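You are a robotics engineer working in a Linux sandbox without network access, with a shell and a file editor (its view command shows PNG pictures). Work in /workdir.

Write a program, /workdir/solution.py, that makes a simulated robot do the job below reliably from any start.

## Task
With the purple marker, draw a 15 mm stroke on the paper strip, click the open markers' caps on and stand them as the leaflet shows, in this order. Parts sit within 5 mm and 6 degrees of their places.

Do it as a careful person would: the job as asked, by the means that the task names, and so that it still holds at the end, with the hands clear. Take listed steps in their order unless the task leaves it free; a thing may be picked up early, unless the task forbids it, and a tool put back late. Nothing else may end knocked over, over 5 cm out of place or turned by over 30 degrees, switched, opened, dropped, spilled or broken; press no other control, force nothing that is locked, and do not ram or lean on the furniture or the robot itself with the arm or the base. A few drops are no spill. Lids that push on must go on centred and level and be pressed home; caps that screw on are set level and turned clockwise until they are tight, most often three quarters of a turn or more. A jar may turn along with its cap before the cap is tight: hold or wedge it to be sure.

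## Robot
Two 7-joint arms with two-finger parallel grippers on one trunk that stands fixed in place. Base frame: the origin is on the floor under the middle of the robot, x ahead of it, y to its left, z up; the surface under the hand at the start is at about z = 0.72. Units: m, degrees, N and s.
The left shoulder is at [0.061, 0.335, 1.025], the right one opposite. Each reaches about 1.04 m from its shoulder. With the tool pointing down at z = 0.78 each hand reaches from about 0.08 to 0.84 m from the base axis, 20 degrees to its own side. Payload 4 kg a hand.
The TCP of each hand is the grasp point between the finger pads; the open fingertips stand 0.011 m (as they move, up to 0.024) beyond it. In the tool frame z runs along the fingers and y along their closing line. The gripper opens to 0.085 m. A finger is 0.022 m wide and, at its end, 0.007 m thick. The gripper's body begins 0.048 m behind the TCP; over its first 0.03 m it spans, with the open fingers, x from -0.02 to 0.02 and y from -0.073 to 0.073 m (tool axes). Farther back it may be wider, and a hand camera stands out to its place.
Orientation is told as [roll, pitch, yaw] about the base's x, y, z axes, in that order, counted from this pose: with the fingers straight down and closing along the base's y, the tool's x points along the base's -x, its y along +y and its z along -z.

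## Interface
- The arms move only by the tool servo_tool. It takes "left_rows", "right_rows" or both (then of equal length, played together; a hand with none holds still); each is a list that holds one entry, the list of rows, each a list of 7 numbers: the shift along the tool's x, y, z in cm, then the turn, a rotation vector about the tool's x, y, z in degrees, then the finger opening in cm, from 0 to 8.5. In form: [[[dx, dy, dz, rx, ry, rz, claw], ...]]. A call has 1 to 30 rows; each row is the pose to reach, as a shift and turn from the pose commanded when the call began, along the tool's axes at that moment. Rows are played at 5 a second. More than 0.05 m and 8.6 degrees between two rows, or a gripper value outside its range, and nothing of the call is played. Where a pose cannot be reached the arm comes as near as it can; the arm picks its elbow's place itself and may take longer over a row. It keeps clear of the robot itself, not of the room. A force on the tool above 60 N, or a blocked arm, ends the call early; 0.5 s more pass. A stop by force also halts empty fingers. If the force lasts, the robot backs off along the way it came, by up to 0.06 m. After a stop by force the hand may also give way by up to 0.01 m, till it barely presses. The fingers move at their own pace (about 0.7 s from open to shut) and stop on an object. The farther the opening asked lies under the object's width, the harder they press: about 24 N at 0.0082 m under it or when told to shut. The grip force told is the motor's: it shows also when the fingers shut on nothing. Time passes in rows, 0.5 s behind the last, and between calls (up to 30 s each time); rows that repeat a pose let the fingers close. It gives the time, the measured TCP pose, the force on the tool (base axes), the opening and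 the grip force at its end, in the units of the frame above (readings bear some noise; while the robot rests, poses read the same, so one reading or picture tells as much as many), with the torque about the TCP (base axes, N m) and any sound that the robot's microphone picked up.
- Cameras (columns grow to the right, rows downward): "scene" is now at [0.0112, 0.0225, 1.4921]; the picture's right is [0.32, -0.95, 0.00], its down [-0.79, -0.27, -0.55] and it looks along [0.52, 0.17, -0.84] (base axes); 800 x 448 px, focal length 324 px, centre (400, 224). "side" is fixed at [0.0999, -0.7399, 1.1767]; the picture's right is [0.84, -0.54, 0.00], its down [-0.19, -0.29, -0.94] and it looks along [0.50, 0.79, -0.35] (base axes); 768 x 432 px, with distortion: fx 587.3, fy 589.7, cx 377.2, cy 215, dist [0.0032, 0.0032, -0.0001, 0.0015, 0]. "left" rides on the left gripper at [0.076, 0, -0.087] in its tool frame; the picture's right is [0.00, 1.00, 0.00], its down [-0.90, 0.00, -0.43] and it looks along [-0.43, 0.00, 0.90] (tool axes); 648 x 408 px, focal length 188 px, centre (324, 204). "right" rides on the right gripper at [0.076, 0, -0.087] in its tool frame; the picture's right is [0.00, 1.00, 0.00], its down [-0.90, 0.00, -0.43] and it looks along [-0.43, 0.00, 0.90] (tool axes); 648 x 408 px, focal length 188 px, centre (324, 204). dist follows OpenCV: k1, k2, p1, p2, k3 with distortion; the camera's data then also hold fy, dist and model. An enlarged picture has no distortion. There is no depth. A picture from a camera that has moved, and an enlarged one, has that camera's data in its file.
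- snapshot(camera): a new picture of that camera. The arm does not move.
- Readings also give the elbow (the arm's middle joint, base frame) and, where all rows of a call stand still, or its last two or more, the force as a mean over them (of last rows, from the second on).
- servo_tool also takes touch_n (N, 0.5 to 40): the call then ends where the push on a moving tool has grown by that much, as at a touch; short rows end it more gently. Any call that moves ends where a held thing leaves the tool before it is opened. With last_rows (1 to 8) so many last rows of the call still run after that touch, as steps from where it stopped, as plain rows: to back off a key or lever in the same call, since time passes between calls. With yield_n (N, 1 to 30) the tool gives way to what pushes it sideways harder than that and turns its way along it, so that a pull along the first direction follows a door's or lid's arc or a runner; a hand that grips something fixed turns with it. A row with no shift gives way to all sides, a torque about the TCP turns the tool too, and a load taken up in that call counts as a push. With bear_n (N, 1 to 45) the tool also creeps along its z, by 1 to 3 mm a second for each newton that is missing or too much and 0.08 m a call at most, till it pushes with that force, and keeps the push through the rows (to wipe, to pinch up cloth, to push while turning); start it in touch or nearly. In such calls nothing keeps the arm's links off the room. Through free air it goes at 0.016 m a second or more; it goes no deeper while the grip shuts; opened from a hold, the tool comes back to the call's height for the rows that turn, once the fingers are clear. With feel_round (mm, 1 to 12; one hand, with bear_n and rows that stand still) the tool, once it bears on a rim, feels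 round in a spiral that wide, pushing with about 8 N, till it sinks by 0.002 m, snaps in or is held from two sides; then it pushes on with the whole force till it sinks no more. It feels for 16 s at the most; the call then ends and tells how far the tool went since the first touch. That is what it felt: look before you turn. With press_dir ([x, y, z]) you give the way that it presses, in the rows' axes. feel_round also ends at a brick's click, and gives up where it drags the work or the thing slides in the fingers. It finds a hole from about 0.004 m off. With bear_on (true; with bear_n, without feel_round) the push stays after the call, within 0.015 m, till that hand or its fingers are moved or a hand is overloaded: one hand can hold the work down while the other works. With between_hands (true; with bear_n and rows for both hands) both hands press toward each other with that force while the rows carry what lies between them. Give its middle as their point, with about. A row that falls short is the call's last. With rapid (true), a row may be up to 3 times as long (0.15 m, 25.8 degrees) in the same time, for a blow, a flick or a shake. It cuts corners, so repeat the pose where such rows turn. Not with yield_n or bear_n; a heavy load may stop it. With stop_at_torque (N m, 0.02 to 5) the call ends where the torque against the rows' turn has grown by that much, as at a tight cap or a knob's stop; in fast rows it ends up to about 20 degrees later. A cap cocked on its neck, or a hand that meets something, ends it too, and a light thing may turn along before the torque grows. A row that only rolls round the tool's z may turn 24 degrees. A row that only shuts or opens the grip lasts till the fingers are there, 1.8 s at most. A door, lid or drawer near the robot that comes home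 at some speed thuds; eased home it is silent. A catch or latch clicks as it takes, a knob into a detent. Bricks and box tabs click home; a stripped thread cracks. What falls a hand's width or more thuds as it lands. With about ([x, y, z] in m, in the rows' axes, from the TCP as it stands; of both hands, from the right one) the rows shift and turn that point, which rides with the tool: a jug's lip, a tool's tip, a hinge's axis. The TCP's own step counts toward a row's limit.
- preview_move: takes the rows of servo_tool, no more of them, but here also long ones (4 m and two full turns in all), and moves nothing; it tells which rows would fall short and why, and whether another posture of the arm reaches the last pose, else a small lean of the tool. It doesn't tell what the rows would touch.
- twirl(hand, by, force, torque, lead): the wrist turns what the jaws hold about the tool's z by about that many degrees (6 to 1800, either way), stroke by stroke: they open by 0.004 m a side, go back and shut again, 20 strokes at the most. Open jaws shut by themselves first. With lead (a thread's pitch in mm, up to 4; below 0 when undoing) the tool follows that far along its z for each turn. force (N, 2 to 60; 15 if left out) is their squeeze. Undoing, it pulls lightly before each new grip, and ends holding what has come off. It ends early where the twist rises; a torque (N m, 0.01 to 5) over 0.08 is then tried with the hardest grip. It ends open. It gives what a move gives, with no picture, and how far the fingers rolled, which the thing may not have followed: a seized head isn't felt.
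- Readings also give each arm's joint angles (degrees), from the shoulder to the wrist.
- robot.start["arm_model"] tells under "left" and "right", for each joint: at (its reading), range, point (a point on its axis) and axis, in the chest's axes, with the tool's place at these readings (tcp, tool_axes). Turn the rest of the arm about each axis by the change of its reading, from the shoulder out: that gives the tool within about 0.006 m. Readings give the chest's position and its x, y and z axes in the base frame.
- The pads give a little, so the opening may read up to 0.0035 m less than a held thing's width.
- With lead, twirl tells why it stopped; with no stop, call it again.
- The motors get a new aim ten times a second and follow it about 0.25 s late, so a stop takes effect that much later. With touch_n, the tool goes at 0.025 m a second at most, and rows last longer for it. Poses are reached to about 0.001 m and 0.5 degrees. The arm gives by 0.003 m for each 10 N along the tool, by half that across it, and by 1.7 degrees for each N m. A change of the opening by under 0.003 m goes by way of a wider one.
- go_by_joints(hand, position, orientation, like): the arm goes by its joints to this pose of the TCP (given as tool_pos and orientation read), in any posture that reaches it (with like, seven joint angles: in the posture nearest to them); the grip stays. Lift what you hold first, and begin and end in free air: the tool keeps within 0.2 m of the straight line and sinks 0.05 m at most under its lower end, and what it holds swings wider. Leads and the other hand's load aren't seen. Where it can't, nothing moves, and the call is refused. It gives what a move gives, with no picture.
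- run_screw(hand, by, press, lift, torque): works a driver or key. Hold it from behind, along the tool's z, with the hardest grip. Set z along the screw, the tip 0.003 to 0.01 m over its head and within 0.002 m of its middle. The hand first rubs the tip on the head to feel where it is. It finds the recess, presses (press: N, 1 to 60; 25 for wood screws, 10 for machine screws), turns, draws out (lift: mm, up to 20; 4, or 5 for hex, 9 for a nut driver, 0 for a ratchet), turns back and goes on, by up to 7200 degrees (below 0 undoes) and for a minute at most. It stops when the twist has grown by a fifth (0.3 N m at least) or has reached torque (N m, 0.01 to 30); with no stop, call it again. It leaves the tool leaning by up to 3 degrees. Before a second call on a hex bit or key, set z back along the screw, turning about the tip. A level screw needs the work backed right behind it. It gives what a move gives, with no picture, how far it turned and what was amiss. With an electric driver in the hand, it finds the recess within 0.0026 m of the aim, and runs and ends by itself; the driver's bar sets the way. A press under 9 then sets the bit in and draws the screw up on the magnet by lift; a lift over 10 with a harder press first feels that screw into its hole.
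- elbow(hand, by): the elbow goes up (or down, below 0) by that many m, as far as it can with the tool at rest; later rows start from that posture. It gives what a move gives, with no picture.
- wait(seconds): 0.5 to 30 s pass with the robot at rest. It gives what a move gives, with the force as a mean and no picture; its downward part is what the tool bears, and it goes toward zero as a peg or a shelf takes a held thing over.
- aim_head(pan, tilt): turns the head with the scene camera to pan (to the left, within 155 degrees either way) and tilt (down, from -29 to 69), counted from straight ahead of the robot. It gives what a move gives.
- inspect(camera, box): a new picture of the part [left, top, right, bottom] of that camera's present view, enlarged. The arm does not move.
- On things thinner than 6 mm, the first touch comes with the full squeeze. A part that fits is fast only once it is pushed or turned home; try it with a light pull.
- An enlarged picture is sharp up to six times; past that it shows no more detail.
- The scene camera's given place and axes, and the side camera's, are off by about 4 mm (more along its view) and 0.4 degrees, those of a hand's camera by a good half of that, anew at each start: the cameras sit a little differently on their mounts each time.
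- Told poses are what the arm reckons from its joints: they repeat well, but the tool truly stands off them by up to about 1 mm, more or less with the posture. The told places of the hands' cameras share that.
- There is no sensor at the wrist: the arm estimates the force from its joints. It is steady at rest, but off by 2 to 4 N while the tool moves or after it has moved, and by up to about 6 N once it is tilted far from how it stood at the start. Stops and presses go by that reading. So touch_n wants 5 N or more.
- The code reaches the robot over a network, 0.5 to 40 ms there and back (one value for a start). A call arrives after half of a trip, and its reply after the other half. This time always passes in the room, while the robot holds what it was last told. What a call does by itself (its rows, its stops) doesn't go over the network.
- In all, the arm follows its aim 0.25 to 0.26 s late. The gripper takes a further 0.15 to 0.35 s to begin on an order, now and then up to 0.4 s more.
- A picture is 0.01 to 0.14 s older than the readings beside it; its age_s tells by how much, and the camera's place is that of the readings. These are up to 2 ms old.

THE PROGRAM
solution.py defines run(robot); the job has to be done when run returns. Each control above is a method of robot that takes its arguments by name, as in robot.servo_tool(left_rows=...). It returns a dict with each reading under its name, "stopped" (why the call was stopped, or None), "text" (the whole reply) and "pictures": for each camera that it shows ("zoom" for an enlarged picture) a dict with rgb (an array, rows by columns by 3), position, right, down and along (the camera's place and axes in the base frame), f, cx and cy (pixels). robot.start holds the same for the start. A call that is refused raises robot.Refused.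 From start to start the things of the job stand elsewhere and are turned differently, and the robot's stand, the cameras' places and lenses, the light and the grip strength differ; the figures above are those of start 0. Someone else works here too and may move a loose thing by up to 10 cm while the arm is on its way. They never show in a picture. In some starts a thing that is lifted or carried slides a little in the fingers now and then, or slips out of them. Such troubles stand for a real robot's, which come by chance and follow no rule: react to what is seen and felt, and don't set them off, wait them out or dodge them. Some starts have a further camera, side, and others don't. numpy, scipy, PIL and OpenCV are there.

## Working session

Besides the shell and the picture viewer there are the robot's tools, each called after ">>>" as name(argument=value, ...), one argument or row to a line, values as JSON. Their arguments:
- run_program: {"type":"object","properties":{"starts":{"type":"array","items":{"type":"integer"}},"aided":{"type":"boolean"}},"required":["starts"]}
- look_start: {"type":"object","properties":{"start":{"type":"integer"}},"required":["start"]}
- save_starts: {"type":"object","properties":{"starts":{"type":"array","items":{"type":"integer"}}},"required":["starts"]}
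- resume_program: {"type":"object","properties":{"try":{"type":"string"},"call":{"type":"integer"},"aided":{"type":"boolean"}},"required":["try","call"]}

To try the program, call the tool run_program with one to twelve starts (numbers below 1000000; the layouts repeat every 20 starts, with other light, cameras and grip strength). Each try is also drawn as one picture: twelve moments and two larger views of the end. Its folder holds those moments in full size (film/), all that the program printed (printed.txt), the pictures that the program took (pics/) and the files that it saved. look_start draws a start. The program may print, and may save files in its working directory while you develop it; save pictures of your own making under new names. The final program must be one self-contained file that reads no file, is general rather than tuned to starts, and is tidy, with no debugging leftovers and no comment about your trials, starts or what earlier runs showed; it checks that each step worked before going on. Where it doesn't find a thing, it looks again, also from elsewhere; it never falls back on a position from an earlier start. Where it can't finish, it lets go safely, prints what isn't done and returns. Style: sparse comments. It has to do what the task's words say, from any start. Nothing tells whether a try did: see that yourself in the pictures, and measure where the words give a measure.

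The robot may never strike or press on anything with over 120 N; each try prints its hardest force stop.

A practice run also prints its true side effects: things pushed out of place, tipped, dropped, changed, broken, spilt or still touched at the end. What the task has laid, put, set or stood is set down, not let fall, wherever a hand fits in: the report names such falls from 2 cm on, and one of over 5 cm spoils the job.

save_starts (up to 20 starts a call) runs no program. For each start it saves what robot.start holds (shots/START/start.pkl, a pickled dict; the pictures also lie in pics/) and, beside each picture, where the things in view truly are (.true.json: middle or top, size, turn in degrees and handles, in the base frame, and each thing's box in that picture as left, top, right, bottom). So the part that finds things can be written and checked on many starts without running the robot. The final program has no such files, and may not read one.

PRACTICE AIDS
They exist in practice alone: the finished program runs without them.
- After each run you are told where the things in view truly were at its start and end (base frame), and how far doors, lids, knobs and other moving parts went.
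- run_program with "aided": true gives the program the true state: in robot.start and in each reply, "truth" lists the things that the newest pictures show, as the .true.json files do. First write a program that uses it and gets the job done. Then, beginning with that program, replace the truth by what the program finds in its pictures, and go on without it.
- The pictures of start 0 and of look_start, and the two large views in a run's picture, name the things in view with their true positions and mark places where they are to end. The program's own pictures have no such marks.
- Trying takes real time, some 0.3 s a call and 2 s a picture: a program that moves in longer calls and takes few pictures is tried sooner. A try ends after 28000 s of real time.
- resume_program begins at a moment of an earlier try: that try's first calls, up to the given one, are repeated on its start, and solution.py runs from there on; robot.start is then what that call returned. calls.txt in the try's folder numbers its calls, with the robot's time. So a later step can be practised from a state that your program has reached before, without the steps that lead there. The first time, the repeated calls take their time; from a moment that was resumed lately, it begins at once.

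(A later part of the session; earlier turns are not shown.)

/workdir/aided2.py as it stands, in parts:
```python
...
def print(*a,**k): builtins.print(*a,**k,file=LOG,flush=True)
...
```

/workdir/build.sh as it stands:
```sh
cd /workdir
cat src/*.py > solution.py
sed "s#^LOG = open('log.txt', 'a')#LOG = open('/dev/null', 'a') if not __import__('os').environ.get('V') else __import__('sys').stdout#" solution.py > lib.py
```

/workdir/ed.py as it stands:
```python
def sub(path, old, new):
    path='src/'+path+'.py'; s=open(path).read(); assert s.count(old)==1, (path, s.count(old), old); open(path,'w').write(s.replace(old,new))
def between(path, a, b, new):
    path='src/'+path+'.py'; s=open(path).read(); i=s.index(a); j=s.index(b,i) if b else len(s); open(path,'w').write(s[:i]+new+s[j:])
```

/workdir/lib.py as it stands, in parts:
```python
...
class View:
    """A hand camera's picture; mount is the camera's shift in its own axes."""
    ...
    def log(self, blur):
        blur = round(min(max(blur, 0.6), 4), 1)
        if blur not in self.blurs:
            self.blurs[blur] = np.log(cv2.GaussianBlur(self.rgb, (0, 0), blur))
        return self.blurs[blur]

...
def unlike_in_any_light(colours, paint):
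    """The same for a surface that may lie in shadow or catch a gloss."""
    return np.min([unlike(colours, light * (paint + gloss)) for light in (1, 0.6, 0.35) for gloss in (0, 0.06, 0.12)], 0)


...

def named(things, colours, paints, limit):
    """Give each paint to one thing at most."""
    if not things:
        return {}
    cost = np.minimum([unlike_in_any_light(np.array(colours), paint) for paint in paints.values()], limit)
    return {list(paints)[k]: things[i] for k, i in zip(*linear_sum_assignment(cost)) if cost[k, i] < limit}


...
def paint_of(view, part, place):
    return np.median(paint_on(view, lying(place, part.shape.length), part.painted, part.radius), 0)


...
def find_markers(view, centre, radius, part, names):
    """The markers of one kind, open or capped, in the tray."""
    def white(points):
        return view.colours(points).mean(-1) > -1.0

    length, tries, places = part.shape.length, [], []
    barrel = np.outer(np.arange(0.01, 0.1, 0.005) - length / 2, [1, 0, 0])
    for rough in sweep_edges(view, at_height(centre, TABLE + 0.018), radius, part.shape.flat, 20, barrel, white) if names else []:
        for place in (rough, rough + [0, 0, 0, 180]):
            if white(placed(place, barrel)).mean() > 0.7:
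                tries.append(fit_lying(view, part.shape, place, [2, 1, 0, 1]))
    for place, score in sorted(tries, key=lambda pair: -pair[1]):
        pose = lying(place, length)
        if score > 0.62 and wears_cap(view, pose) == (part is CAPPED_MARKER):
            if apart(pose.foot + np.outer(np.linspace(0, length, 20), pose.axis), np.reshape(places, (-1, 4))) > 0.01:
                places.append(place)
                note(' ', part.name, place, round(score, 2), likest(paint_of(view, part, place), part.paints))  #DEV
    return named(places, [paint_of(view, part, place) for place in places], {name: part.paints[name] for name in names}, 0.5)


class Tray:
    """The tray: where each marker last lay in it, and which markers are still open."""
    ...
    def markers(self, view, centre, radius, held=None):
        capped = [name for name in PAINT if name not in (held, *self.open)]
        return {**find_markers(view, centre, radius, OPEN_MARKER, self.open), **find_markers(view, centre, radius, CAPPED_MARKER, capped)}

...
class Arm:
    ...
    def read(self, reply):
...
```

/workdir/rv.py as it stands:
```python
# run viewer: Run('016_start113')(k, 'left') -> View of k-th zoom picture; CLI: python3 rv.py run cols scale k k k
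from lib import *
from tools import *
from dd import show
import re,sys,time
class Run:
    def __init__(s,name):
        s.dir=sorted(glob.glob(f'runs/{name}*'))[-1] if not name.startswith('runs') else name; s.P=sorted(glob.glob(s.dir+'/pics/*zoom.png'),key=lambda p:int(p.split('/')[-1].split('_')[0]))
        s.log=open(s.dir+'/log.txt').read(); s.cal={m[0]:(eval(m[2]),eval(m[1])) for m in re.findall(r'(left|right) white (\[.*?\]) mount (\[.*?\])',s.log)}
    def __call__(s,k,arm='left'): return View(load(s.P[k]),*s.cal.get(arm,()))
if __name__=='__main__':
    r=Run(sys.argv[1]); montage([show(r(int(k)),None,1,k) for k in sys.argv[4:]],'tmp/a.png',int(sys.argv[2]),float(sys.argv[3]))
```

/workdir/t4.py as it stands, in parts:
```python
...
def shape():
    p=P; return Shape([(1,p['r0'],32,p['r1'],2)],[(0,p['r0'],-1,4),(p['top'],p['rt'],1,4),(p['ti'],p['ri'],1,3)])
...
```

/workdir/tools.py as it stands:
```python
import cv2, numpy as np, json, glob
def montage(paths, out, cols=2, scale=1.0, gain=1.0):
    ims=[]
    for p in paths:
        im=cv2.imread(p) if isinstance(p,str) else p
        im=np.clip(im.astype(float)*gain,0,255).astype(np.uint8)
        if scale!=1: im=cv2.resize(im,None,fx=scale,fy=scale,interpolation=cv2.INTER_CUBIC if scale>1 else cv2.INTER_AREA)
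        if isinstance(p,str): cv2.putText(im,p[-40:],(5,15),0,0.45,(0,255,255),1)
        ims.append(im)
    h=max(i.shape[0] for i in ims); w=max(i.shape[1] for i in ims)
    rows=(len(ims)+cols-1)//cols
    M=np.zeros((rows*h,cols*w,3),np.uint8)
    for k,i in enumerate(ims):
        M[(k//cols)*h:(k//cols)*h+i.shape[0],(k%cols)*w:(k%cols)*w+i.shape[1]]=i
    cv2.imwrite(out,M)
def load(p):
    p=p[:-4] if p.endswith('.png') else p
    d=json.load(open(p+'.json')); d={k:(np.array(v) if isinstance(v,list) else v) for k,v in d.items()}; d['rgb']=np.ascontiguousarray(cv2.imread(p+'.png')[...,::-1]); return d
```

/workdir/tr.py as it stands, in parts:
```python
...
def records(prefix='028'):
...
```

```bash
cd /workdir && python3 - <<'E'
import re,glob,numpy as np
for f in sorted(glob.glob('runs/029*/log.txt')+glob.glob('runs/03*/log.txt')):
    T=open(f).read()
    a=np.array([float(x) for x in re.findall(r'   capped marker \[.*?\] (\S+)',T)]); b=np.array([float(x) for x in re.findall(r'   marker \[.*?\] (\S+)',T)])
    print(f[5:17],len(a),np.histogram(a,[.6,.64,.68,.72,.76,.8,.9])[0],len(b),np.histogram(b,[.6,.64,.68,.72,.76,.8,.9])[0],'stands0',len(re.findall(r'stands \[.*?\] 0 ',T)))
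E
grep -H "drawn\|touch \[" runs/029*/log.txt runs/026*/log.txt | cut -c6-140
```

```text
029_start320 128 [ 3 35  5 16 58 11] 63 [ 2  0  0  0 21 40] stands0 0
029_start321 123 [21 12  1 24 65  0] 61 [ 0  0  0 15 15 31] stands0 0
029_start322 110 [17  3  2 40 48  0] 61 [ 0  0  2 17 24 18] stands0 0
029_start324 90 [ 0 17 70  3  0  0] 61 [ 0 14 15 32  0  0] stands0 0
029_start325 112 [19  3  8 12 70  0] 61 [ 0  0  0 21 16 24] stands0 0
029_start326 116 [20  6  9 31 50  0] 61 [ 0  0  7  7 33 14] stands0 0
029_start327 108 [17  1 12 41 37  0] 61 [ 0  0  3 13 30 15] stands0 0
029_start328 119 [12 17  1 32 57  0] 61 [ 0  0  2  4 33 22] stands0 0
029_start329 105 [15  0 12 72  6  0] 61 [ 0  0 11 14 33  3] stands0 0
029_start330 199 [ 34   5   2  39 119   0] 76 [ 0  0  0 24 15 37] stands0 0
030_start401 18 [10  3  0  2  3  0] 44 [ 0  0  1  9 29  5] stands0 1
030_start402 8 [4 2 0 0 2 0] 35 [ 0  0  0  8 10 17] stands0 0
030_start403 15 [9 0 0 2 4 0] 63 [ 1  1  2 10 29 20] stands0 0
030_start404 21 [ 0 16  0  0  1  4] 46 [ 0  2  0  0  7 37] stands0 0
030_start405 893 [546 269   2   4  63   9] 1368 [ 10  39  32 198 461 628] stands0 12
030_start407 16 [11  0  0  3  2  0] 44 [ 0  0  6  8 28  2] stands0 0
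030_start409 12 [6 0 0 2 4 0] 65 [ 1  0  2 25 33  4] stands0 0
030_start411 22 [13  5  0  4  0  0] 48 [ 0  0  3  4 27 14] stands0 0
030_start412 6 [0 0 0 6 0 0] 63 [ 0  1  8 31 23  0] stands0 0
031_start402 17 [11  1  0  0  5  0] 44 [ 0  0  0 10 17 17] stands0 0
031_start407 12 [7 0 0 1 4 0] 44 [ 0  0  5  8 27  4] stands0 0
031_start413 5 [0 0 3 2 0 0] 44 [ 0  4 11 26  3  0] stands0 0
031_start416 591 [333 119   2   5 130   2] 925 [ 12  16  28 174 394 301] stands0 11
029_start320/log.txt:047/p12 touch [ 0.5 -0.2  1.1] [-0.7, -1.2, 0.2] [-0.2, 0.4, 6.6]
029_start320/log.txt:049/p13 drawn 0.0006 0.01573
029_start321/log.txt:045/p12 touch [ 0.6  0.6 -0. ] [-3.3, -1.4, -0.7] [-1.5, 3.6, 5.8]
029_start321/log.txt:047/p13 drawn 0.0006 0.0157
029_start322/log.txt:046/p12 touch [-0.1 -0.2  2. ] [0.5, -0.9, 2.8] [0.4, -1.3, 7.0]
029_start322/log.txt:048/p13 drawn 0.0006 0.01608
029_start324/log.txt:045/p12 touch [ 0.3  1.5 -0.5] [-1.4, 1.9, 0.5] [-1.1, 1.0, 6.8]
029_start324/log.txt:047/p13 drawn 0.0006 0.01601
029_start325/log.txt:047/p12 touch [ 0.3  0.4 -0.6] [-2.1, -2.4, 0.1] [-0.4, 1.6, 6.8]
029_start325/log.txt:049/p13 drawn 0.0006 0.01603
029_start326/log.txt:043/p12 touch [ 0.3  0.3 -1.4] [-0.7, 2.1, 0.4] [-1.4, -0.5, -1.4]
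029_start326/log.txt:045/p13 drawn 0.0006 0.016
029_start327/log.txt:046/p12 touch [0.2 0.2 0.1] [-0.3, 1.3, 1.0] [-0.6, 0.2, 6.9]
029_start327/log.txt:048/p13 drawn 0.0006 0.01633
029_start328/log.txt:045/p12 touch [ 0.1  1.1 -0.1] [-1.7, 1.5, 3.6] [-3.2, 2.8, 7.2]
029_start328/log.txt:047/p13 drawn 0.0006 0.01599
029_start329/log.txt:045/p12 touch [ 0.5  1.2 -0. ] [2.5, 3.1, 1.6] [-0.6, 1.9, 6.9]
029_start329/log.txt:047/p13 drawn 0.0006 0.01624
029_start330/log.txt:045/p12 touch [ 0.9 -0.4 -2.1] [1.2, -0.3, -0.1] [-0.9, 2.4, 9.2]
029_start330/log.txt:047/p13 drawn 0.0006 0.01657
026_start386428/log.txt:045/p12 touch [0.1 0.6 0.2] [-0.8, -0.1, -1.4] [0.8, -0.5, 6.9]
026_start386428/log.txt:047/p13 drawn 0.0006 0.01602
026_start394801/log.txt:046/p12 touch [0.4 0.3 0.7] [-0.7, 0.4, 3.4] [-1.0, 4.6, 6.6]
026_start394801/log.txt:048/p13 drawn 0.0006 -0.0018
026_start394801/log.txt:050/p13 touch [0.1 0.6 0.9] [-1.8, -0.3, 4.5] [-1.2, 3.9, 7.5]
026_start394801/log.txt:052/p14 drawn 0.001 0.0002
026_start394801/log.txt:054/p14 touch [ 0.  -0.2  0.6] [-1.7, 0.3, 3.3] [-0.7, 2.3, 5.8]
026_start394801/log.txt:056/p15 drawn 0.002 0.01893
026_start529922/log.txt:045/p12 touch [-0.9 -0.3 -0.7] [-0.3, -0.2, 0.3] [-2.7, 0.1, 6.6]
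026_start529922/log.txt:047/p13 drawn 0.0006 0.01499
026_start670307/log.txt:045/p12 touch [-0.1 -0.2 -0.6] [-0.1, -0.6, 3.1] [1.0, 1.2, 6.2]
026_start670307/log.txt:047/p13 drawn 0.0006 0.01584
026_start754725/log.txt:045/p12 touch [-0.6  0.7 -0.1] [-0.9, -1.3, 1.1] [-2.1, 0.3, 8.0]
026_start754725/log.txt:047/p13 drawn 0.0006 0.01645
026_start876440/log.txt:046/p12 touch [0.4 0.2 1.1] [-3.7, 2.0, -2.2] [-0.6, 0.8, 5.9]
026_start876440/log.txt:048/p13 drawn 0.0006 0.01621
026_start910629/log.txt:046/p12 touch [ 0.9 -0.2  0.2] [0.5, 1.7, 1.8] [0.6, -0.5, 7.9]
026_start910629/log.txt:048/p13 drawn 0.0006 0.01565
026_start914624/log.txt:046/p12 touch [-0.2  0.5 -0.7] [-1.1, -0.8, 2.7] [-2.0, -0.1, 6.9]
026_start914624/log.txt:048/p13 drawn 0.0006 0.01616
026_start964983/log.txt:046/p12 touch [ 0.4  0.2 -0.1] [-2.0, -0.1, -0.3] [-1.1, 0.3, 6.9]
026_start964983/log.txt:048/p13 drawn 0.0006 0.01595
026_start98006/log.txt:045/p12 touch [ 0.1  0.  -0.5] [0.3, -2.3, 3.1] [-1.8, -0.2, 7.1]
026_start98006/log.txt:047/p13 drawn 0.0006 0.01555
```

```bash
cd /workdir && cat tr.py; python3 rv.py 026_start394801 2 1 12 13 14 15; grep -A3 "touch \[" runs/026_start394801/log.txt | cut -c1-200
```

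```text
# tray data of run 028: SURVEYS, CLOSE with truth
from rv import *
import pickle
def truth_places(tr):
    out={}
    for t in tr or []:
        n=t['name'].split()
        if len(n)==2 and n[1]=='marker' and n[0] in PAINT and t['centre'][2]<0.75: out[n[0]]=np.array([*t['centre'],t['yaw']+90])
    return out
def records(prefix='028'):
    S,C=[],[]
    for d in sorted(glob.glob(f'runs/{prefix}_*')):
        r=Run(d); T=pickle.load(open(d+'/truth.pkl','rb'))
        for m in re.finditer(r'/p(\d+) SURVEY (\w+) (\[.*?\]) \[(.*?)\] (\S+) ',r.log):
            k=int(m[1]); S.append(dict(run=r,tag=d[-3:],k=k,held=None if m[2]=='None' else m[2],open=eval(m[3]),centre=np.array(m[4].split(),float)/1000,radius=float(m[5]),truth=truth_places(T[k])))
        for m in re.finditer(r'/p(\d+) (\w+) (capped marker|marker) examine \[(.*?)\]',r.log):
            k=int(m[1]); C.append(dict(run=r,tag=d[-3:],k=k,name=m[2],capped=m[3]!='marker',guess=np.array(m[4].split(),float)/[1000,1000,1000,1],truth=truth_places(T[k])))
    return S,C
if __name__=='__main__':
    S,C=records(); print(len(S),len(C)); T=pickle.load(open('runs/028_start303/truth.pkl','rb')); print(T[75]); print(C[20]['truth'])
046/p12 touch [0.4 0.3 0.7] [-0.7, 0.4, 3.4] [-1.0, 4.6, 6.6]
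048/p13 tint [-0.0, 0.004, 0.063, 0.119] [[10.0, 72.0]]
048/p13 drawn 0.0006 -0.0018
050/p13   >> servo_tool t 97.2 stopped in row 16 (right hand): the force on the tool changed by as much as was asked; the commanded pose now lies on the row's line, as far along as the tool got None
--
050/p13 touch [0.1 0.6 0.9] [-1.8, -0.3, 4.5] [-1.2, 3.9, 7.5]
052/p14 tint [-0.001, 0.003, 0.008, 0.03] [[7.0, 4.0], [0.0, 0.0]]
052/p14 drawn 0.001 0.0002
054/p14   >> servo_tool t 106.1 stopped in row 17 (right hand): the force on the tool changed by as much as was asked; the commanded pose now lies on the row's line, as far along as the tool got None
--
054/p14 touch [ 0.  -0.2  0.6] [-1.7, 0.3, 3.3] [-0.7, 2.3, 5.8]
056/p15 tint [-0.001, 0.016, 0.231, 0.305] [[82.0, 10.0]]
056/p15 drawn 0.002 0.01893
057/p15 right joints [18.3, 42.0, 30.5, 56.6, -22.2, 65.9, 7.3]
```

View /workdir/tmp/a.png

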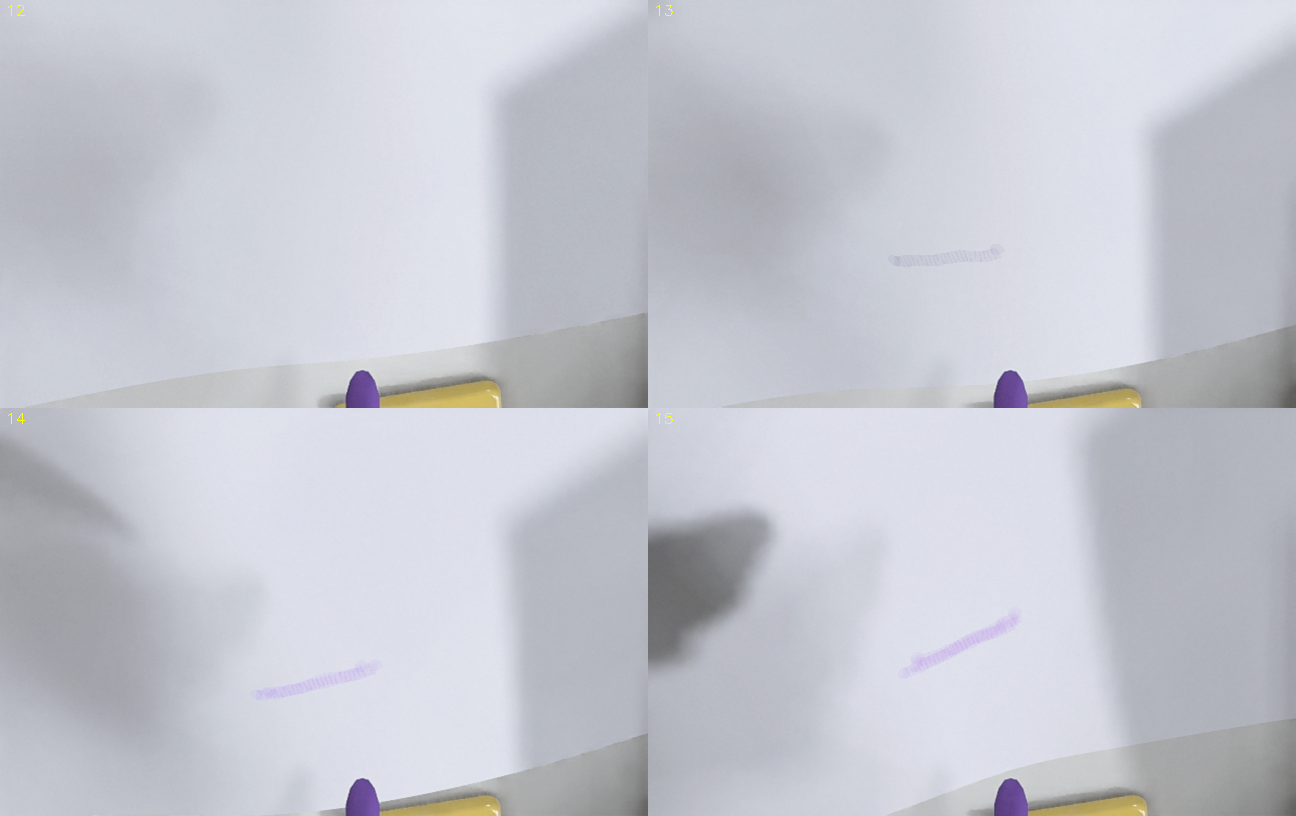

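```bash
cd /workdir && cat > t58.py <<'E'
from tr import *
import lib,inspect,collections
from multiprocessing import Pool
src=inspect.getsource(lib.find_markers).replace('score > 0.62','score > THR[0]'); lib.THR=[0.62]
import functools
exec(src,lib.__dict__)
S,C=records('029')
S=[s for s in S if s['radius']<0.2]
def job(i):
    s=S[i]; r=s['run']; out=[]
    for blur in (0,1.0):
        pic=load(r.P[s['k']])
        if blur: pic['rgb']=np.clip(cv2.GaussianBlur(pic['rgb'].astype(np.float32),(0,0),blur)+np.random.default_rng(0).normal(0,3,pic['rgb'].shape),0,255).astype(np.uint8)
        v=View(pic,*r.cal['right'])
        memo={}; F=lib.fit_lying; W=lib.sweep_edges
        def fl(view,shape,place,reach):
            key=(id(shape),tuple(place))
            if key not in memo: memo[key]=F(view,shape,place,reach)
            return memo[key]
        def sw(view,c,rad,runs,*a):
            if id(runs) not in memo: memo[id(runs)]=W(view,c,rad,runs,*a)
            return memo[id(runs)]
        lib.fit_lying=fl; lib.sweep_edges=sw
        for thr in (0.62,0.56,0.5):
            lib.THR[0]=thr; t=lib.Tray(); t.open=s['open']
            seen=t.markers(v,s['centre'],s['radius'],s['held'])
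            ok=bad=0; why=[]
            for n,p in seen.items():
                if n in s['truth'] and np.linalg.norm((p-s['truth'][n])[:2])<0.007: ok+=1
                else: bad+=1; why.append((n,np.round(p*[1e3,1e3,1e3,1]).tolist()))
            miss=[n for n in s['truth'] if n not in seen and n!=s['held']]
            out.append((blur,thr,ok,bad,len(miss),s['tag'],s['k'],why,miss))
        lib.fit_lying=F; lib.sweep_edges=W
    return out
if __name__=='__main__':
    idx=[i for i,s in enumerate(S) if s['tag']=='324' or i%4==0]; print(len(S),len(idx))
    R=sum(Pool(2).map(job,idx),[]); T=collections.defaultdict(lambda:np.zeros(3,int))
    for r in R:
        T[r[:2]]+=r[2:5]
        if r[3]: print(r)
    for k,v in T.items(): print(k,v)
E
time python3 t58.py
```

```text
265 86
(0, 0.56, 7, 1, 0, '320', 68, [('grey', [483.0, -236.0, 738.0, 356.0])], [])
(0, 0.5, 7, 1, 0, '320', 68, [('grey', [483.0, -236.0, 738.0, 356.0])], [])
(0, 0.56, 5, 1, 1, '321', 29, [('grey', [558.0, -266.0, 738.0, 174.0])], ['lime'])
(0, 0.5, 5, 1, 1, '321', 29, [('grey', [558.0, -266.0, 738.0, 174.0])], ['lime'])
(0, 0.56, 5, 1, 1, '321', 45, [('grey', [567.0, -362.0, 738.0, 355.0])], ['lime'])
(0, 0.5, 5, 1, 1, '321', 45, [('grey', [567.0, -362.0, 738.0, 355.0])], ['lime'])
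(1.0, 0.5, 5, 1, 1, '321', 45, [('grey', [540.0, -205.0, 738.0, 176.0])], ['lime'])
(0, 0.5, 5, 1, 1, '321', 61, [('grey', [562.0, -268.0, 738.0, 176.0])], ['lime'])
(1.0, 0.5, 5, 1, 1, '321', 61, [('grey', [578.0, -269.0, 737.0, -4.0])], ['lime'])
(0, 0.56, 7, 1, 0, '322', 75, [('grey', [526.0, -281.0, 737.0, 356.0])], [])
(0, 0.5, 7, 1, 0, '322', 75, [('grey', [526.0, -281.0, 737.0, 356.0])], [])
(0, 0.5, 7, 1, 0, '324', 25, [('grey', [456.0, -270.0, 739.0, 88.0])], [])
(0, 0.5, 5, 1, 1, '324', 29, [('grey', [509.0, -194.0, 738.0, 179.0])], ['lime'])
(0, 0.5, 5, 1, 1, '324', 37, [('grey', [509.0, -194.0, 738.0, 179.0])], ['lime'])
(0, 0.5, 6, 1, 0, '324', 53, [('grey', [510.0, -195.0, 739.0, 179.0])], [])
(1.0, 0.5, 6, 1, 0, '324', 53, [('grey', [486.0, -130.0, 739.0, 177.0])], [])
(0, 0.5, 5, 1, 1, '324', 73, [('grey', [509.0, -193.0, 738.0, 179.0])], ['lime'])
(0, 0.56, 5, 1, 1, '326', 27, [('grey', [498.0, -279.0, 738.0, -180.0])], ['lime'])
(0, 0.5, 5, 1, 1, '326', 27, [('grey', [498.0, -279.0, 738.0, -180.0])], ['lime'])
(1.0, 0.5, 5, 1, 1, '326', 27, [('grey', [498.0, -279.0, 738.0, -180.0])], ['lime'])
(0, 0.56, 5, 1, 1, '326', 43, [('grey', [499.0, -215.0, 738.0, -180.0])], ['lime'])
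(0, 0.5, 5, 2, 0, '326', 43, [('lime', [470.0, -297.0, 739.0, 100.0]), ('grey', [499.0, -215.0, 738.0, -180.0])], [])
(1.0, 0.5, 5, 1, 1, '326', 43, [('grey', [499.0, -216.0, 739.0, -180.0])], ['lime'])
(0, 0.5, 5, 1, 1, '326', 61, [('grey', [542.0, -434.0, 738.0, 359.0])], ['lime'])
(1.0, 0.5, 5, 1, 1, '326', 61, [('grey', [499.0, -216.0, 738.0, -180.0])], ['lime'])
(0, 0.5, 5, 1, 1, '328', 37, [('grey', [441.0, -320.0, 738.0, 1.0])], ['lime'])
(1.0, 0.5, 5, 1, 1, '328', 37, [('grey', [413.0, -240.0, 739.0, -180.0])], ['lime'])
(0, 0.5, 6, 1, 0, '328', 55, [('grey', [412.0, -394.0, 738.0, -180.0])], [])
(0, 0.5, 5, 1, 1, '328', 73, [('grey', [412.0, -395.0, 738.0, -180.0])], ['lime'])
(1.0, 0.5, 5, 1, 1, '328', 73, [('grey', [412.0, -395.0, 738.0, -181.0])], ['lime'])
(0, 0.5, 7, 1, 0, '329', 65, [('grey', [601.0, -370.0, 738.0, 359.0])], [])
(1.0, 0.5, 4, 1, 0, '329', 117, [('pink', [527.0, -302.0, 736.0, 88.0])], [])
(0, 0.5, 0, 2, 0, '329', 145, [('pink', [590.0, -244.0, 738.0, -1.0]), ('grey', [528.0, -270.0, 738.0, 87.0])], [])
(0, 0.56, 5, 1, 1, '330', 29, [('grey', [488.0, -216.0, 739.0, -178.0])], ['lime'])
(0, 0.5, 5, 1, 1, '330', 29, [('grey', [488.0, -216.0, 739.0, -178.0])], ['lime'])
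(1.0, 0.5, 5, 1, 1, '330', 29, [('grey', [488.0, -216.0, 739.0, -178.0])], ['lime'])
(1.0, 0.5, 5, 1, 1, '330', 45, [('grey', [488.0, -221.0, 739.0, -178.0])], ['lime'])
(0, 0.5, 6, 1, 0, '330', 62, [('grey', [537.0, -375.0, 739.0, 1.0])], [])
(1.0, 0.5, 6, 1, 0, '330', 62, [('grey', [488.0, -221.0, 738.0, -178.0])], [])
(0, 0.56, 5, 1, 1, '330', 96, [('grey', [488.0, -224.0, 738.0, -178.0])], ['lime'])
(0, 0.5, 5, 1, 1, '330', 96, [('grey', [536.0, -378.0, 739.0, 1.0])], ['lime'])
(1.0, 0.5, 5, 1, 1, '330', 96, [('grey', [488.0, -224.0, 738.0, -178.0])], ['lime'])
(0, 0.56, 5, 1, 1, '330', 114, [('grey', [522.0, -191.0, 738.0, 182.0])], ['lime'])
(0, 0.5, 5, 1, 1, '330', 114, [('grey', [538.0, -379.0, 739.0, 1.0])], ['lime'])
(1.0, 0.5, 5, 1, 1, '330', 114, [('grey', [488.0, -225.0, 739.0, -179.0])], ['lime'])
(0, 0.62) [496   0  45]
(0, 0.56) [494   9  38]
(0, 0.5) [491  24  27]
(1.0, 0.62) [476   0  65]
(1.0, 0.56) [496   0  45]
(1.0, 0.5) [496  14  32]
real	5m25.217s
user	10m18.248s
sys	0m2.479s
```

```bash
cd /workdir && python3 - <<'E'
from ed import *
sub('d_find','''def named(things, colours, paints, limit):
    """Give each paint to one thing at most."""''','''def named(things, colours, paints, limit, doubts=0):
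    """Give each paint to one thing at most."""''')
sub('d_find',"[unlike_in_any_light(np.array(colours), paint) for paint in paints.values()], limit)","[unlike_in_any_light(np.array(colours), paint) + doubts for paint in paints.values()], limit)")
sub('d_find',"    length, tries, places = part.shape.length, [], []\n","    length, tries, places, doubts = part.shape.length, [], [], []\n")
sub('d_find',"score > 0.62 and wears_cap","score > 0.56 and wears_cap")
sub('d_find',"                places.append(place)\n","                places.append(place)\n                doubts.append(3 * max(0.68 - score, 0))\n")
sub('d_find',"    return named(places, [paint_of(view, part, place) for place in places], {name: part.paints[name] for name in names}, 0.5)",
"    colours = [paint_of(view, part, place) for place in places]\n    return named(places, colours, {name: part.paints[name] for name in names}, 0.5, doubts)")
E
sh build.sh; sed -i "s/replace('score > 0.62','score > THR\[0\]')/replace('3 * max(0.68 - score, 0)','THR[0][0] * max(THR[0][1] - score, 0)')/; s/for thr in (0.62,0.56,0.5)/for thr in ((3,.68),(2,.68),(3,.65),(1,.8))/" t58.py; time python3 t58.py
```

```text
265 86
(0, (3, 0.68), 5, 1, 1, '321', 29, [('grey', [558.0, -266.0, 738.0, 174.0])], ['lime'])
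(0, (2, 0.68), 5, 1, 1, '321', 29, [('grey', [558.0, -266.0, 738.0, 174.0])], ['lime'])
(0, (3, 0.65), 5, 1, 1, '321', 29, [('grey', [558.0, -266.0, 738.0, 174.0])], ['lime'])
(0, (1, 0.8), 5, 1, 1, '321', 29, [('grey', [558.0, -266.0, 738.0, 174.0])], ['lime'])
(0, (3, 0.68), 5, 1, 1, '321', 45, [('grey', [567.0, -362.0, 738.0, 355.0])], ['lime'])
(0, (2, 0.68), 5, 1, 1, '321', 45, [('grey', [567.0, -362.0, 738.0, 355.0])], ['lime'])
(0, (3, 0.65), 5, 1, 1, '321', 45, [('grey', [567.0, -362.0, 738.0, 355.0])], ['lime'])
(0, (1, 0.8), 5, 1, 1, '321', 45, [('grey', [567.0, -362.0, 738.0, 355.0])], ['lime'])
(0, (3, 0.68)) [496   2  43]
(0, (2, 0.68)) [496   2  43]
(0, (3, 0.65)) [496   2  43]
(0, (1, 0.8)) [496   2  43]
(1.0, (3, 0.68)) [496   0  45]
(1.0, (2, 0.68)) [496   0  45]
(1.0, (3, 0.65)) [496   0  45]
(1.0, (1, 0.8)) [496   0  45]
real	5m37.909s
user	10m33.025s
sys	0m2.927s
```

```bash
cd /workdir && cat > strip.py <<'E'
import glob,re,ast,sys
text=''
for f in sorted(glob.glob('src/*.py')):
    if 'dev' in f: continue
    body=''.join(l for l in open(f) if not l.rstrip().endswith('#DEV'))
    text+=body.strip('\n')+'\n\n\n'
text=re.sub(r'\n{4,}','\n\n\n',text).rstrip('\n')+'\n'
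out=sys.argv[1] if len(sys.argv)>1 else 'solution.py'
open(out,'w').write(text)
t=ast.parse(text)
used={n.id for n in ast.walk(t) if isinstance(n,ast.Name) and isinstance(n.ctx,ast.Load)}|{n.attr for n in ast.walk(t) if isinstance(n,ast.Attribute) and isinstance(n.ctx,ast.Load)}
defs={n.name for n in ast.walk(t) if isinstance(n,(ast.FunctionDef,ast.ClassDef))}|{n.id for n in ast.walk(t) if isinstance(n,ast.Name) and isinstance(n.ctx,ast.Store)}|{n.attr for n in ast.walk(t) if isinstance(n,ast.Attribute) and isinstance(n.ctx,ast.Store)}|{a.asname or a.name for n in ast.walk(t) if isinstance(n,(ast.Import,ast.ImportFrom)) for a in n.names}
args={a.arg for n in ast.walk(t) if isinstance(n,ast.arguments) for a in n.args+[x for x in (n.vararg,n.kwarg) if x]}|{n.name for n in ast.walk(t) if isinstance(n,ast.ExceptHandler)}
import builtins
print('unused',defs-used)
print('undefined',{n.id for n in ast.walk(t) if isinstance(n,ast.Name)}-defs-args-set(dir(builtins)))
for fn in ast.walk(t):
    if isinstance(fn,ast.FunctionDef):
        st={n.id for n in ast.walk(fn) if isinstance(n,ast.Name) and isinstance(n.ctx,ast.Store)}|{a.arg for a in fn.args.args}
        ld={n.id for n in ast.walk(fn) if isinstance(n,ast.Name) and isinstance(n.ctx,ast.Load)}
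        if st-ld-{'_','self'}: print('unused local',fn.name,st-ld)
L=text.split('\n'); print(len(L),'lines;',[(i+1,len(l)) for i,l in enumerate(L) if len(l)>130])
E
python3 strip.py; awk 'length>130 {print NR": "$0}' solution.py
```

```text
unused {'_', '__init__'}
undefined set()
unused local has {'foot'}
1231 lines; [(221, 140), (227, 134), (229, 139), (249, 136), (403, 141), (427, 134), (489, 138), (519, 146), (549, 133), (555, 135), (582, 140), (597, 141), (668, 137), (674, 136), (690, 141), (703, 134), (947, 131), (948, 143), (950, 133), (958, 131), (994, 147)]
221: MARKER = Shape([(3, 8, 101, 8, 6), (108, 5.5, 116, 5.5, 1), (117.3, 5.5, 126, 2.7, 1), (126.3, 2.25, 130, 2, 1), (130.4, 1.6, 132, 0.2, 1)],
227: CAP_ASIDE = Shape([(0.5, 8.5, 4.5, 8.5, 2), (7, 8, 32, 7.5, 4)], [(0, 8.3, -1, 3), (0, 6.7, -1, 2), (34, 7.2, 1, 3), (34, 5.6, 1, 2)])
229: HANGING = Hanging([(2, 8, 100, 8, 4), (105, 8.5, 136, 7.65, 1)], [(0.2, 7.8, -1, 6), (104, 8.5, 0, 4), (138, 7.3, 1, 3), (138, 5.6, 1, 2)])
249:     """How a thing sits in the fingers, from the hand's own view and perhaps the other hand's; turns are the steps of pivot and lean."""
403:         shares = [likeness(view, placed(place, mark), paint) for mark, paint in self.marks() if self.clear(view, place, mark[None], hanging)]
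427:         place, score = self.fit(view, sweep(grid, layers, np.array([mark for mark, _ in marks]), lambda yaw: range(len(marks)), 1)[0])
489:         return {**find_markers(view, centre, radius, OPEN_MARKER, self.open), **find_markers(view, centre, radius, CAPPED_MARKER, capped)}
519:     for place in sweep_edges(view, at_height(centre, TABLE + 0.0085), radius, shape.flat, 8, marks, lambda grid: 4 * likeness(view, grid, paint)):
549:     return top - CAP.length * UP, (value + roundness(view, top, 0.0008)) / 2 * (even and is_painted(colour, CAP_PAINT, name)), colour
555:     outline = np.float32([roundness(view, row, 0.0015) + CAP.match(view, Pose(row - CAP.length * UP, UP), 0.0015) for row in tops]) / 2
582:     outside = np.array([(x, y, 0) for x in along for y in (-0.054, 0.054)] + [(x, y, 0) for x in (-0.156, 0.156) for y in (-0.03, 0, 0.03)])
597:     blots, _ = cv2.findContours(np.uint8(ink > np.clip(0.45 * np.percentile(ink, 99), 0.02, 0.04)), cv2.RETR_EXTERNAL, cv2.CHAIN_APPROX_NONE)
668:             poses += [(tcp + k * (to - tcp), axes @ Rotation.from_rotvec(k * turn).as_matrix()) for k in np.arange(1, count + 1) / count]
674:                      *Rotation.from_matrix(self.axes.T @ axes).as_rotvec(degrees=True).tolist(), 100 * self.claw] for tcp, axes in part]
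690:         self.command(self.robot.go_by_joints, (tcp, axes), hand=self.name, position=tcp.tolist(), orientation=orientation, like=self.posture)
703:         self.travel(self.rest if self.grip is None else np.append(np.clip(self.tcp[0], self.rest[0], 0.62), self.rest[1:]), self.lean)
947:         spots = placed(paper, np.array([[(x, y, 0) for x in np.arange(-0.13, 0.131, 0.01)] for y in (0.02, 0.005, -0.01, -0.022)]))
948:         holds = [spot for spot in np.vstack(spots) if bare(spot, 0.008) and apart(spot[None], stand) > 0.042 and left.reaches(spot, left.lean)]
950:         for middle, lean in itertools.product([spot for spot in np.vstack(spots[:2]) if bare(spot, 0.025)], (-85, -100, -115, -130)):
958:                 merit = min(room, 0.04) - 0.1 * span + 0.3 * (middle - paper[:3]) @ heading(paper[3] + 90) - 1e-4 * abs(lean + 100)
994:             if arm.follow([nib_at(start + 0.012 * UP)], step=0.003, touch_n=6) and arm.follow([nib_at(start - 0.012 * UP)], step=0.001, touch_n=5):
```

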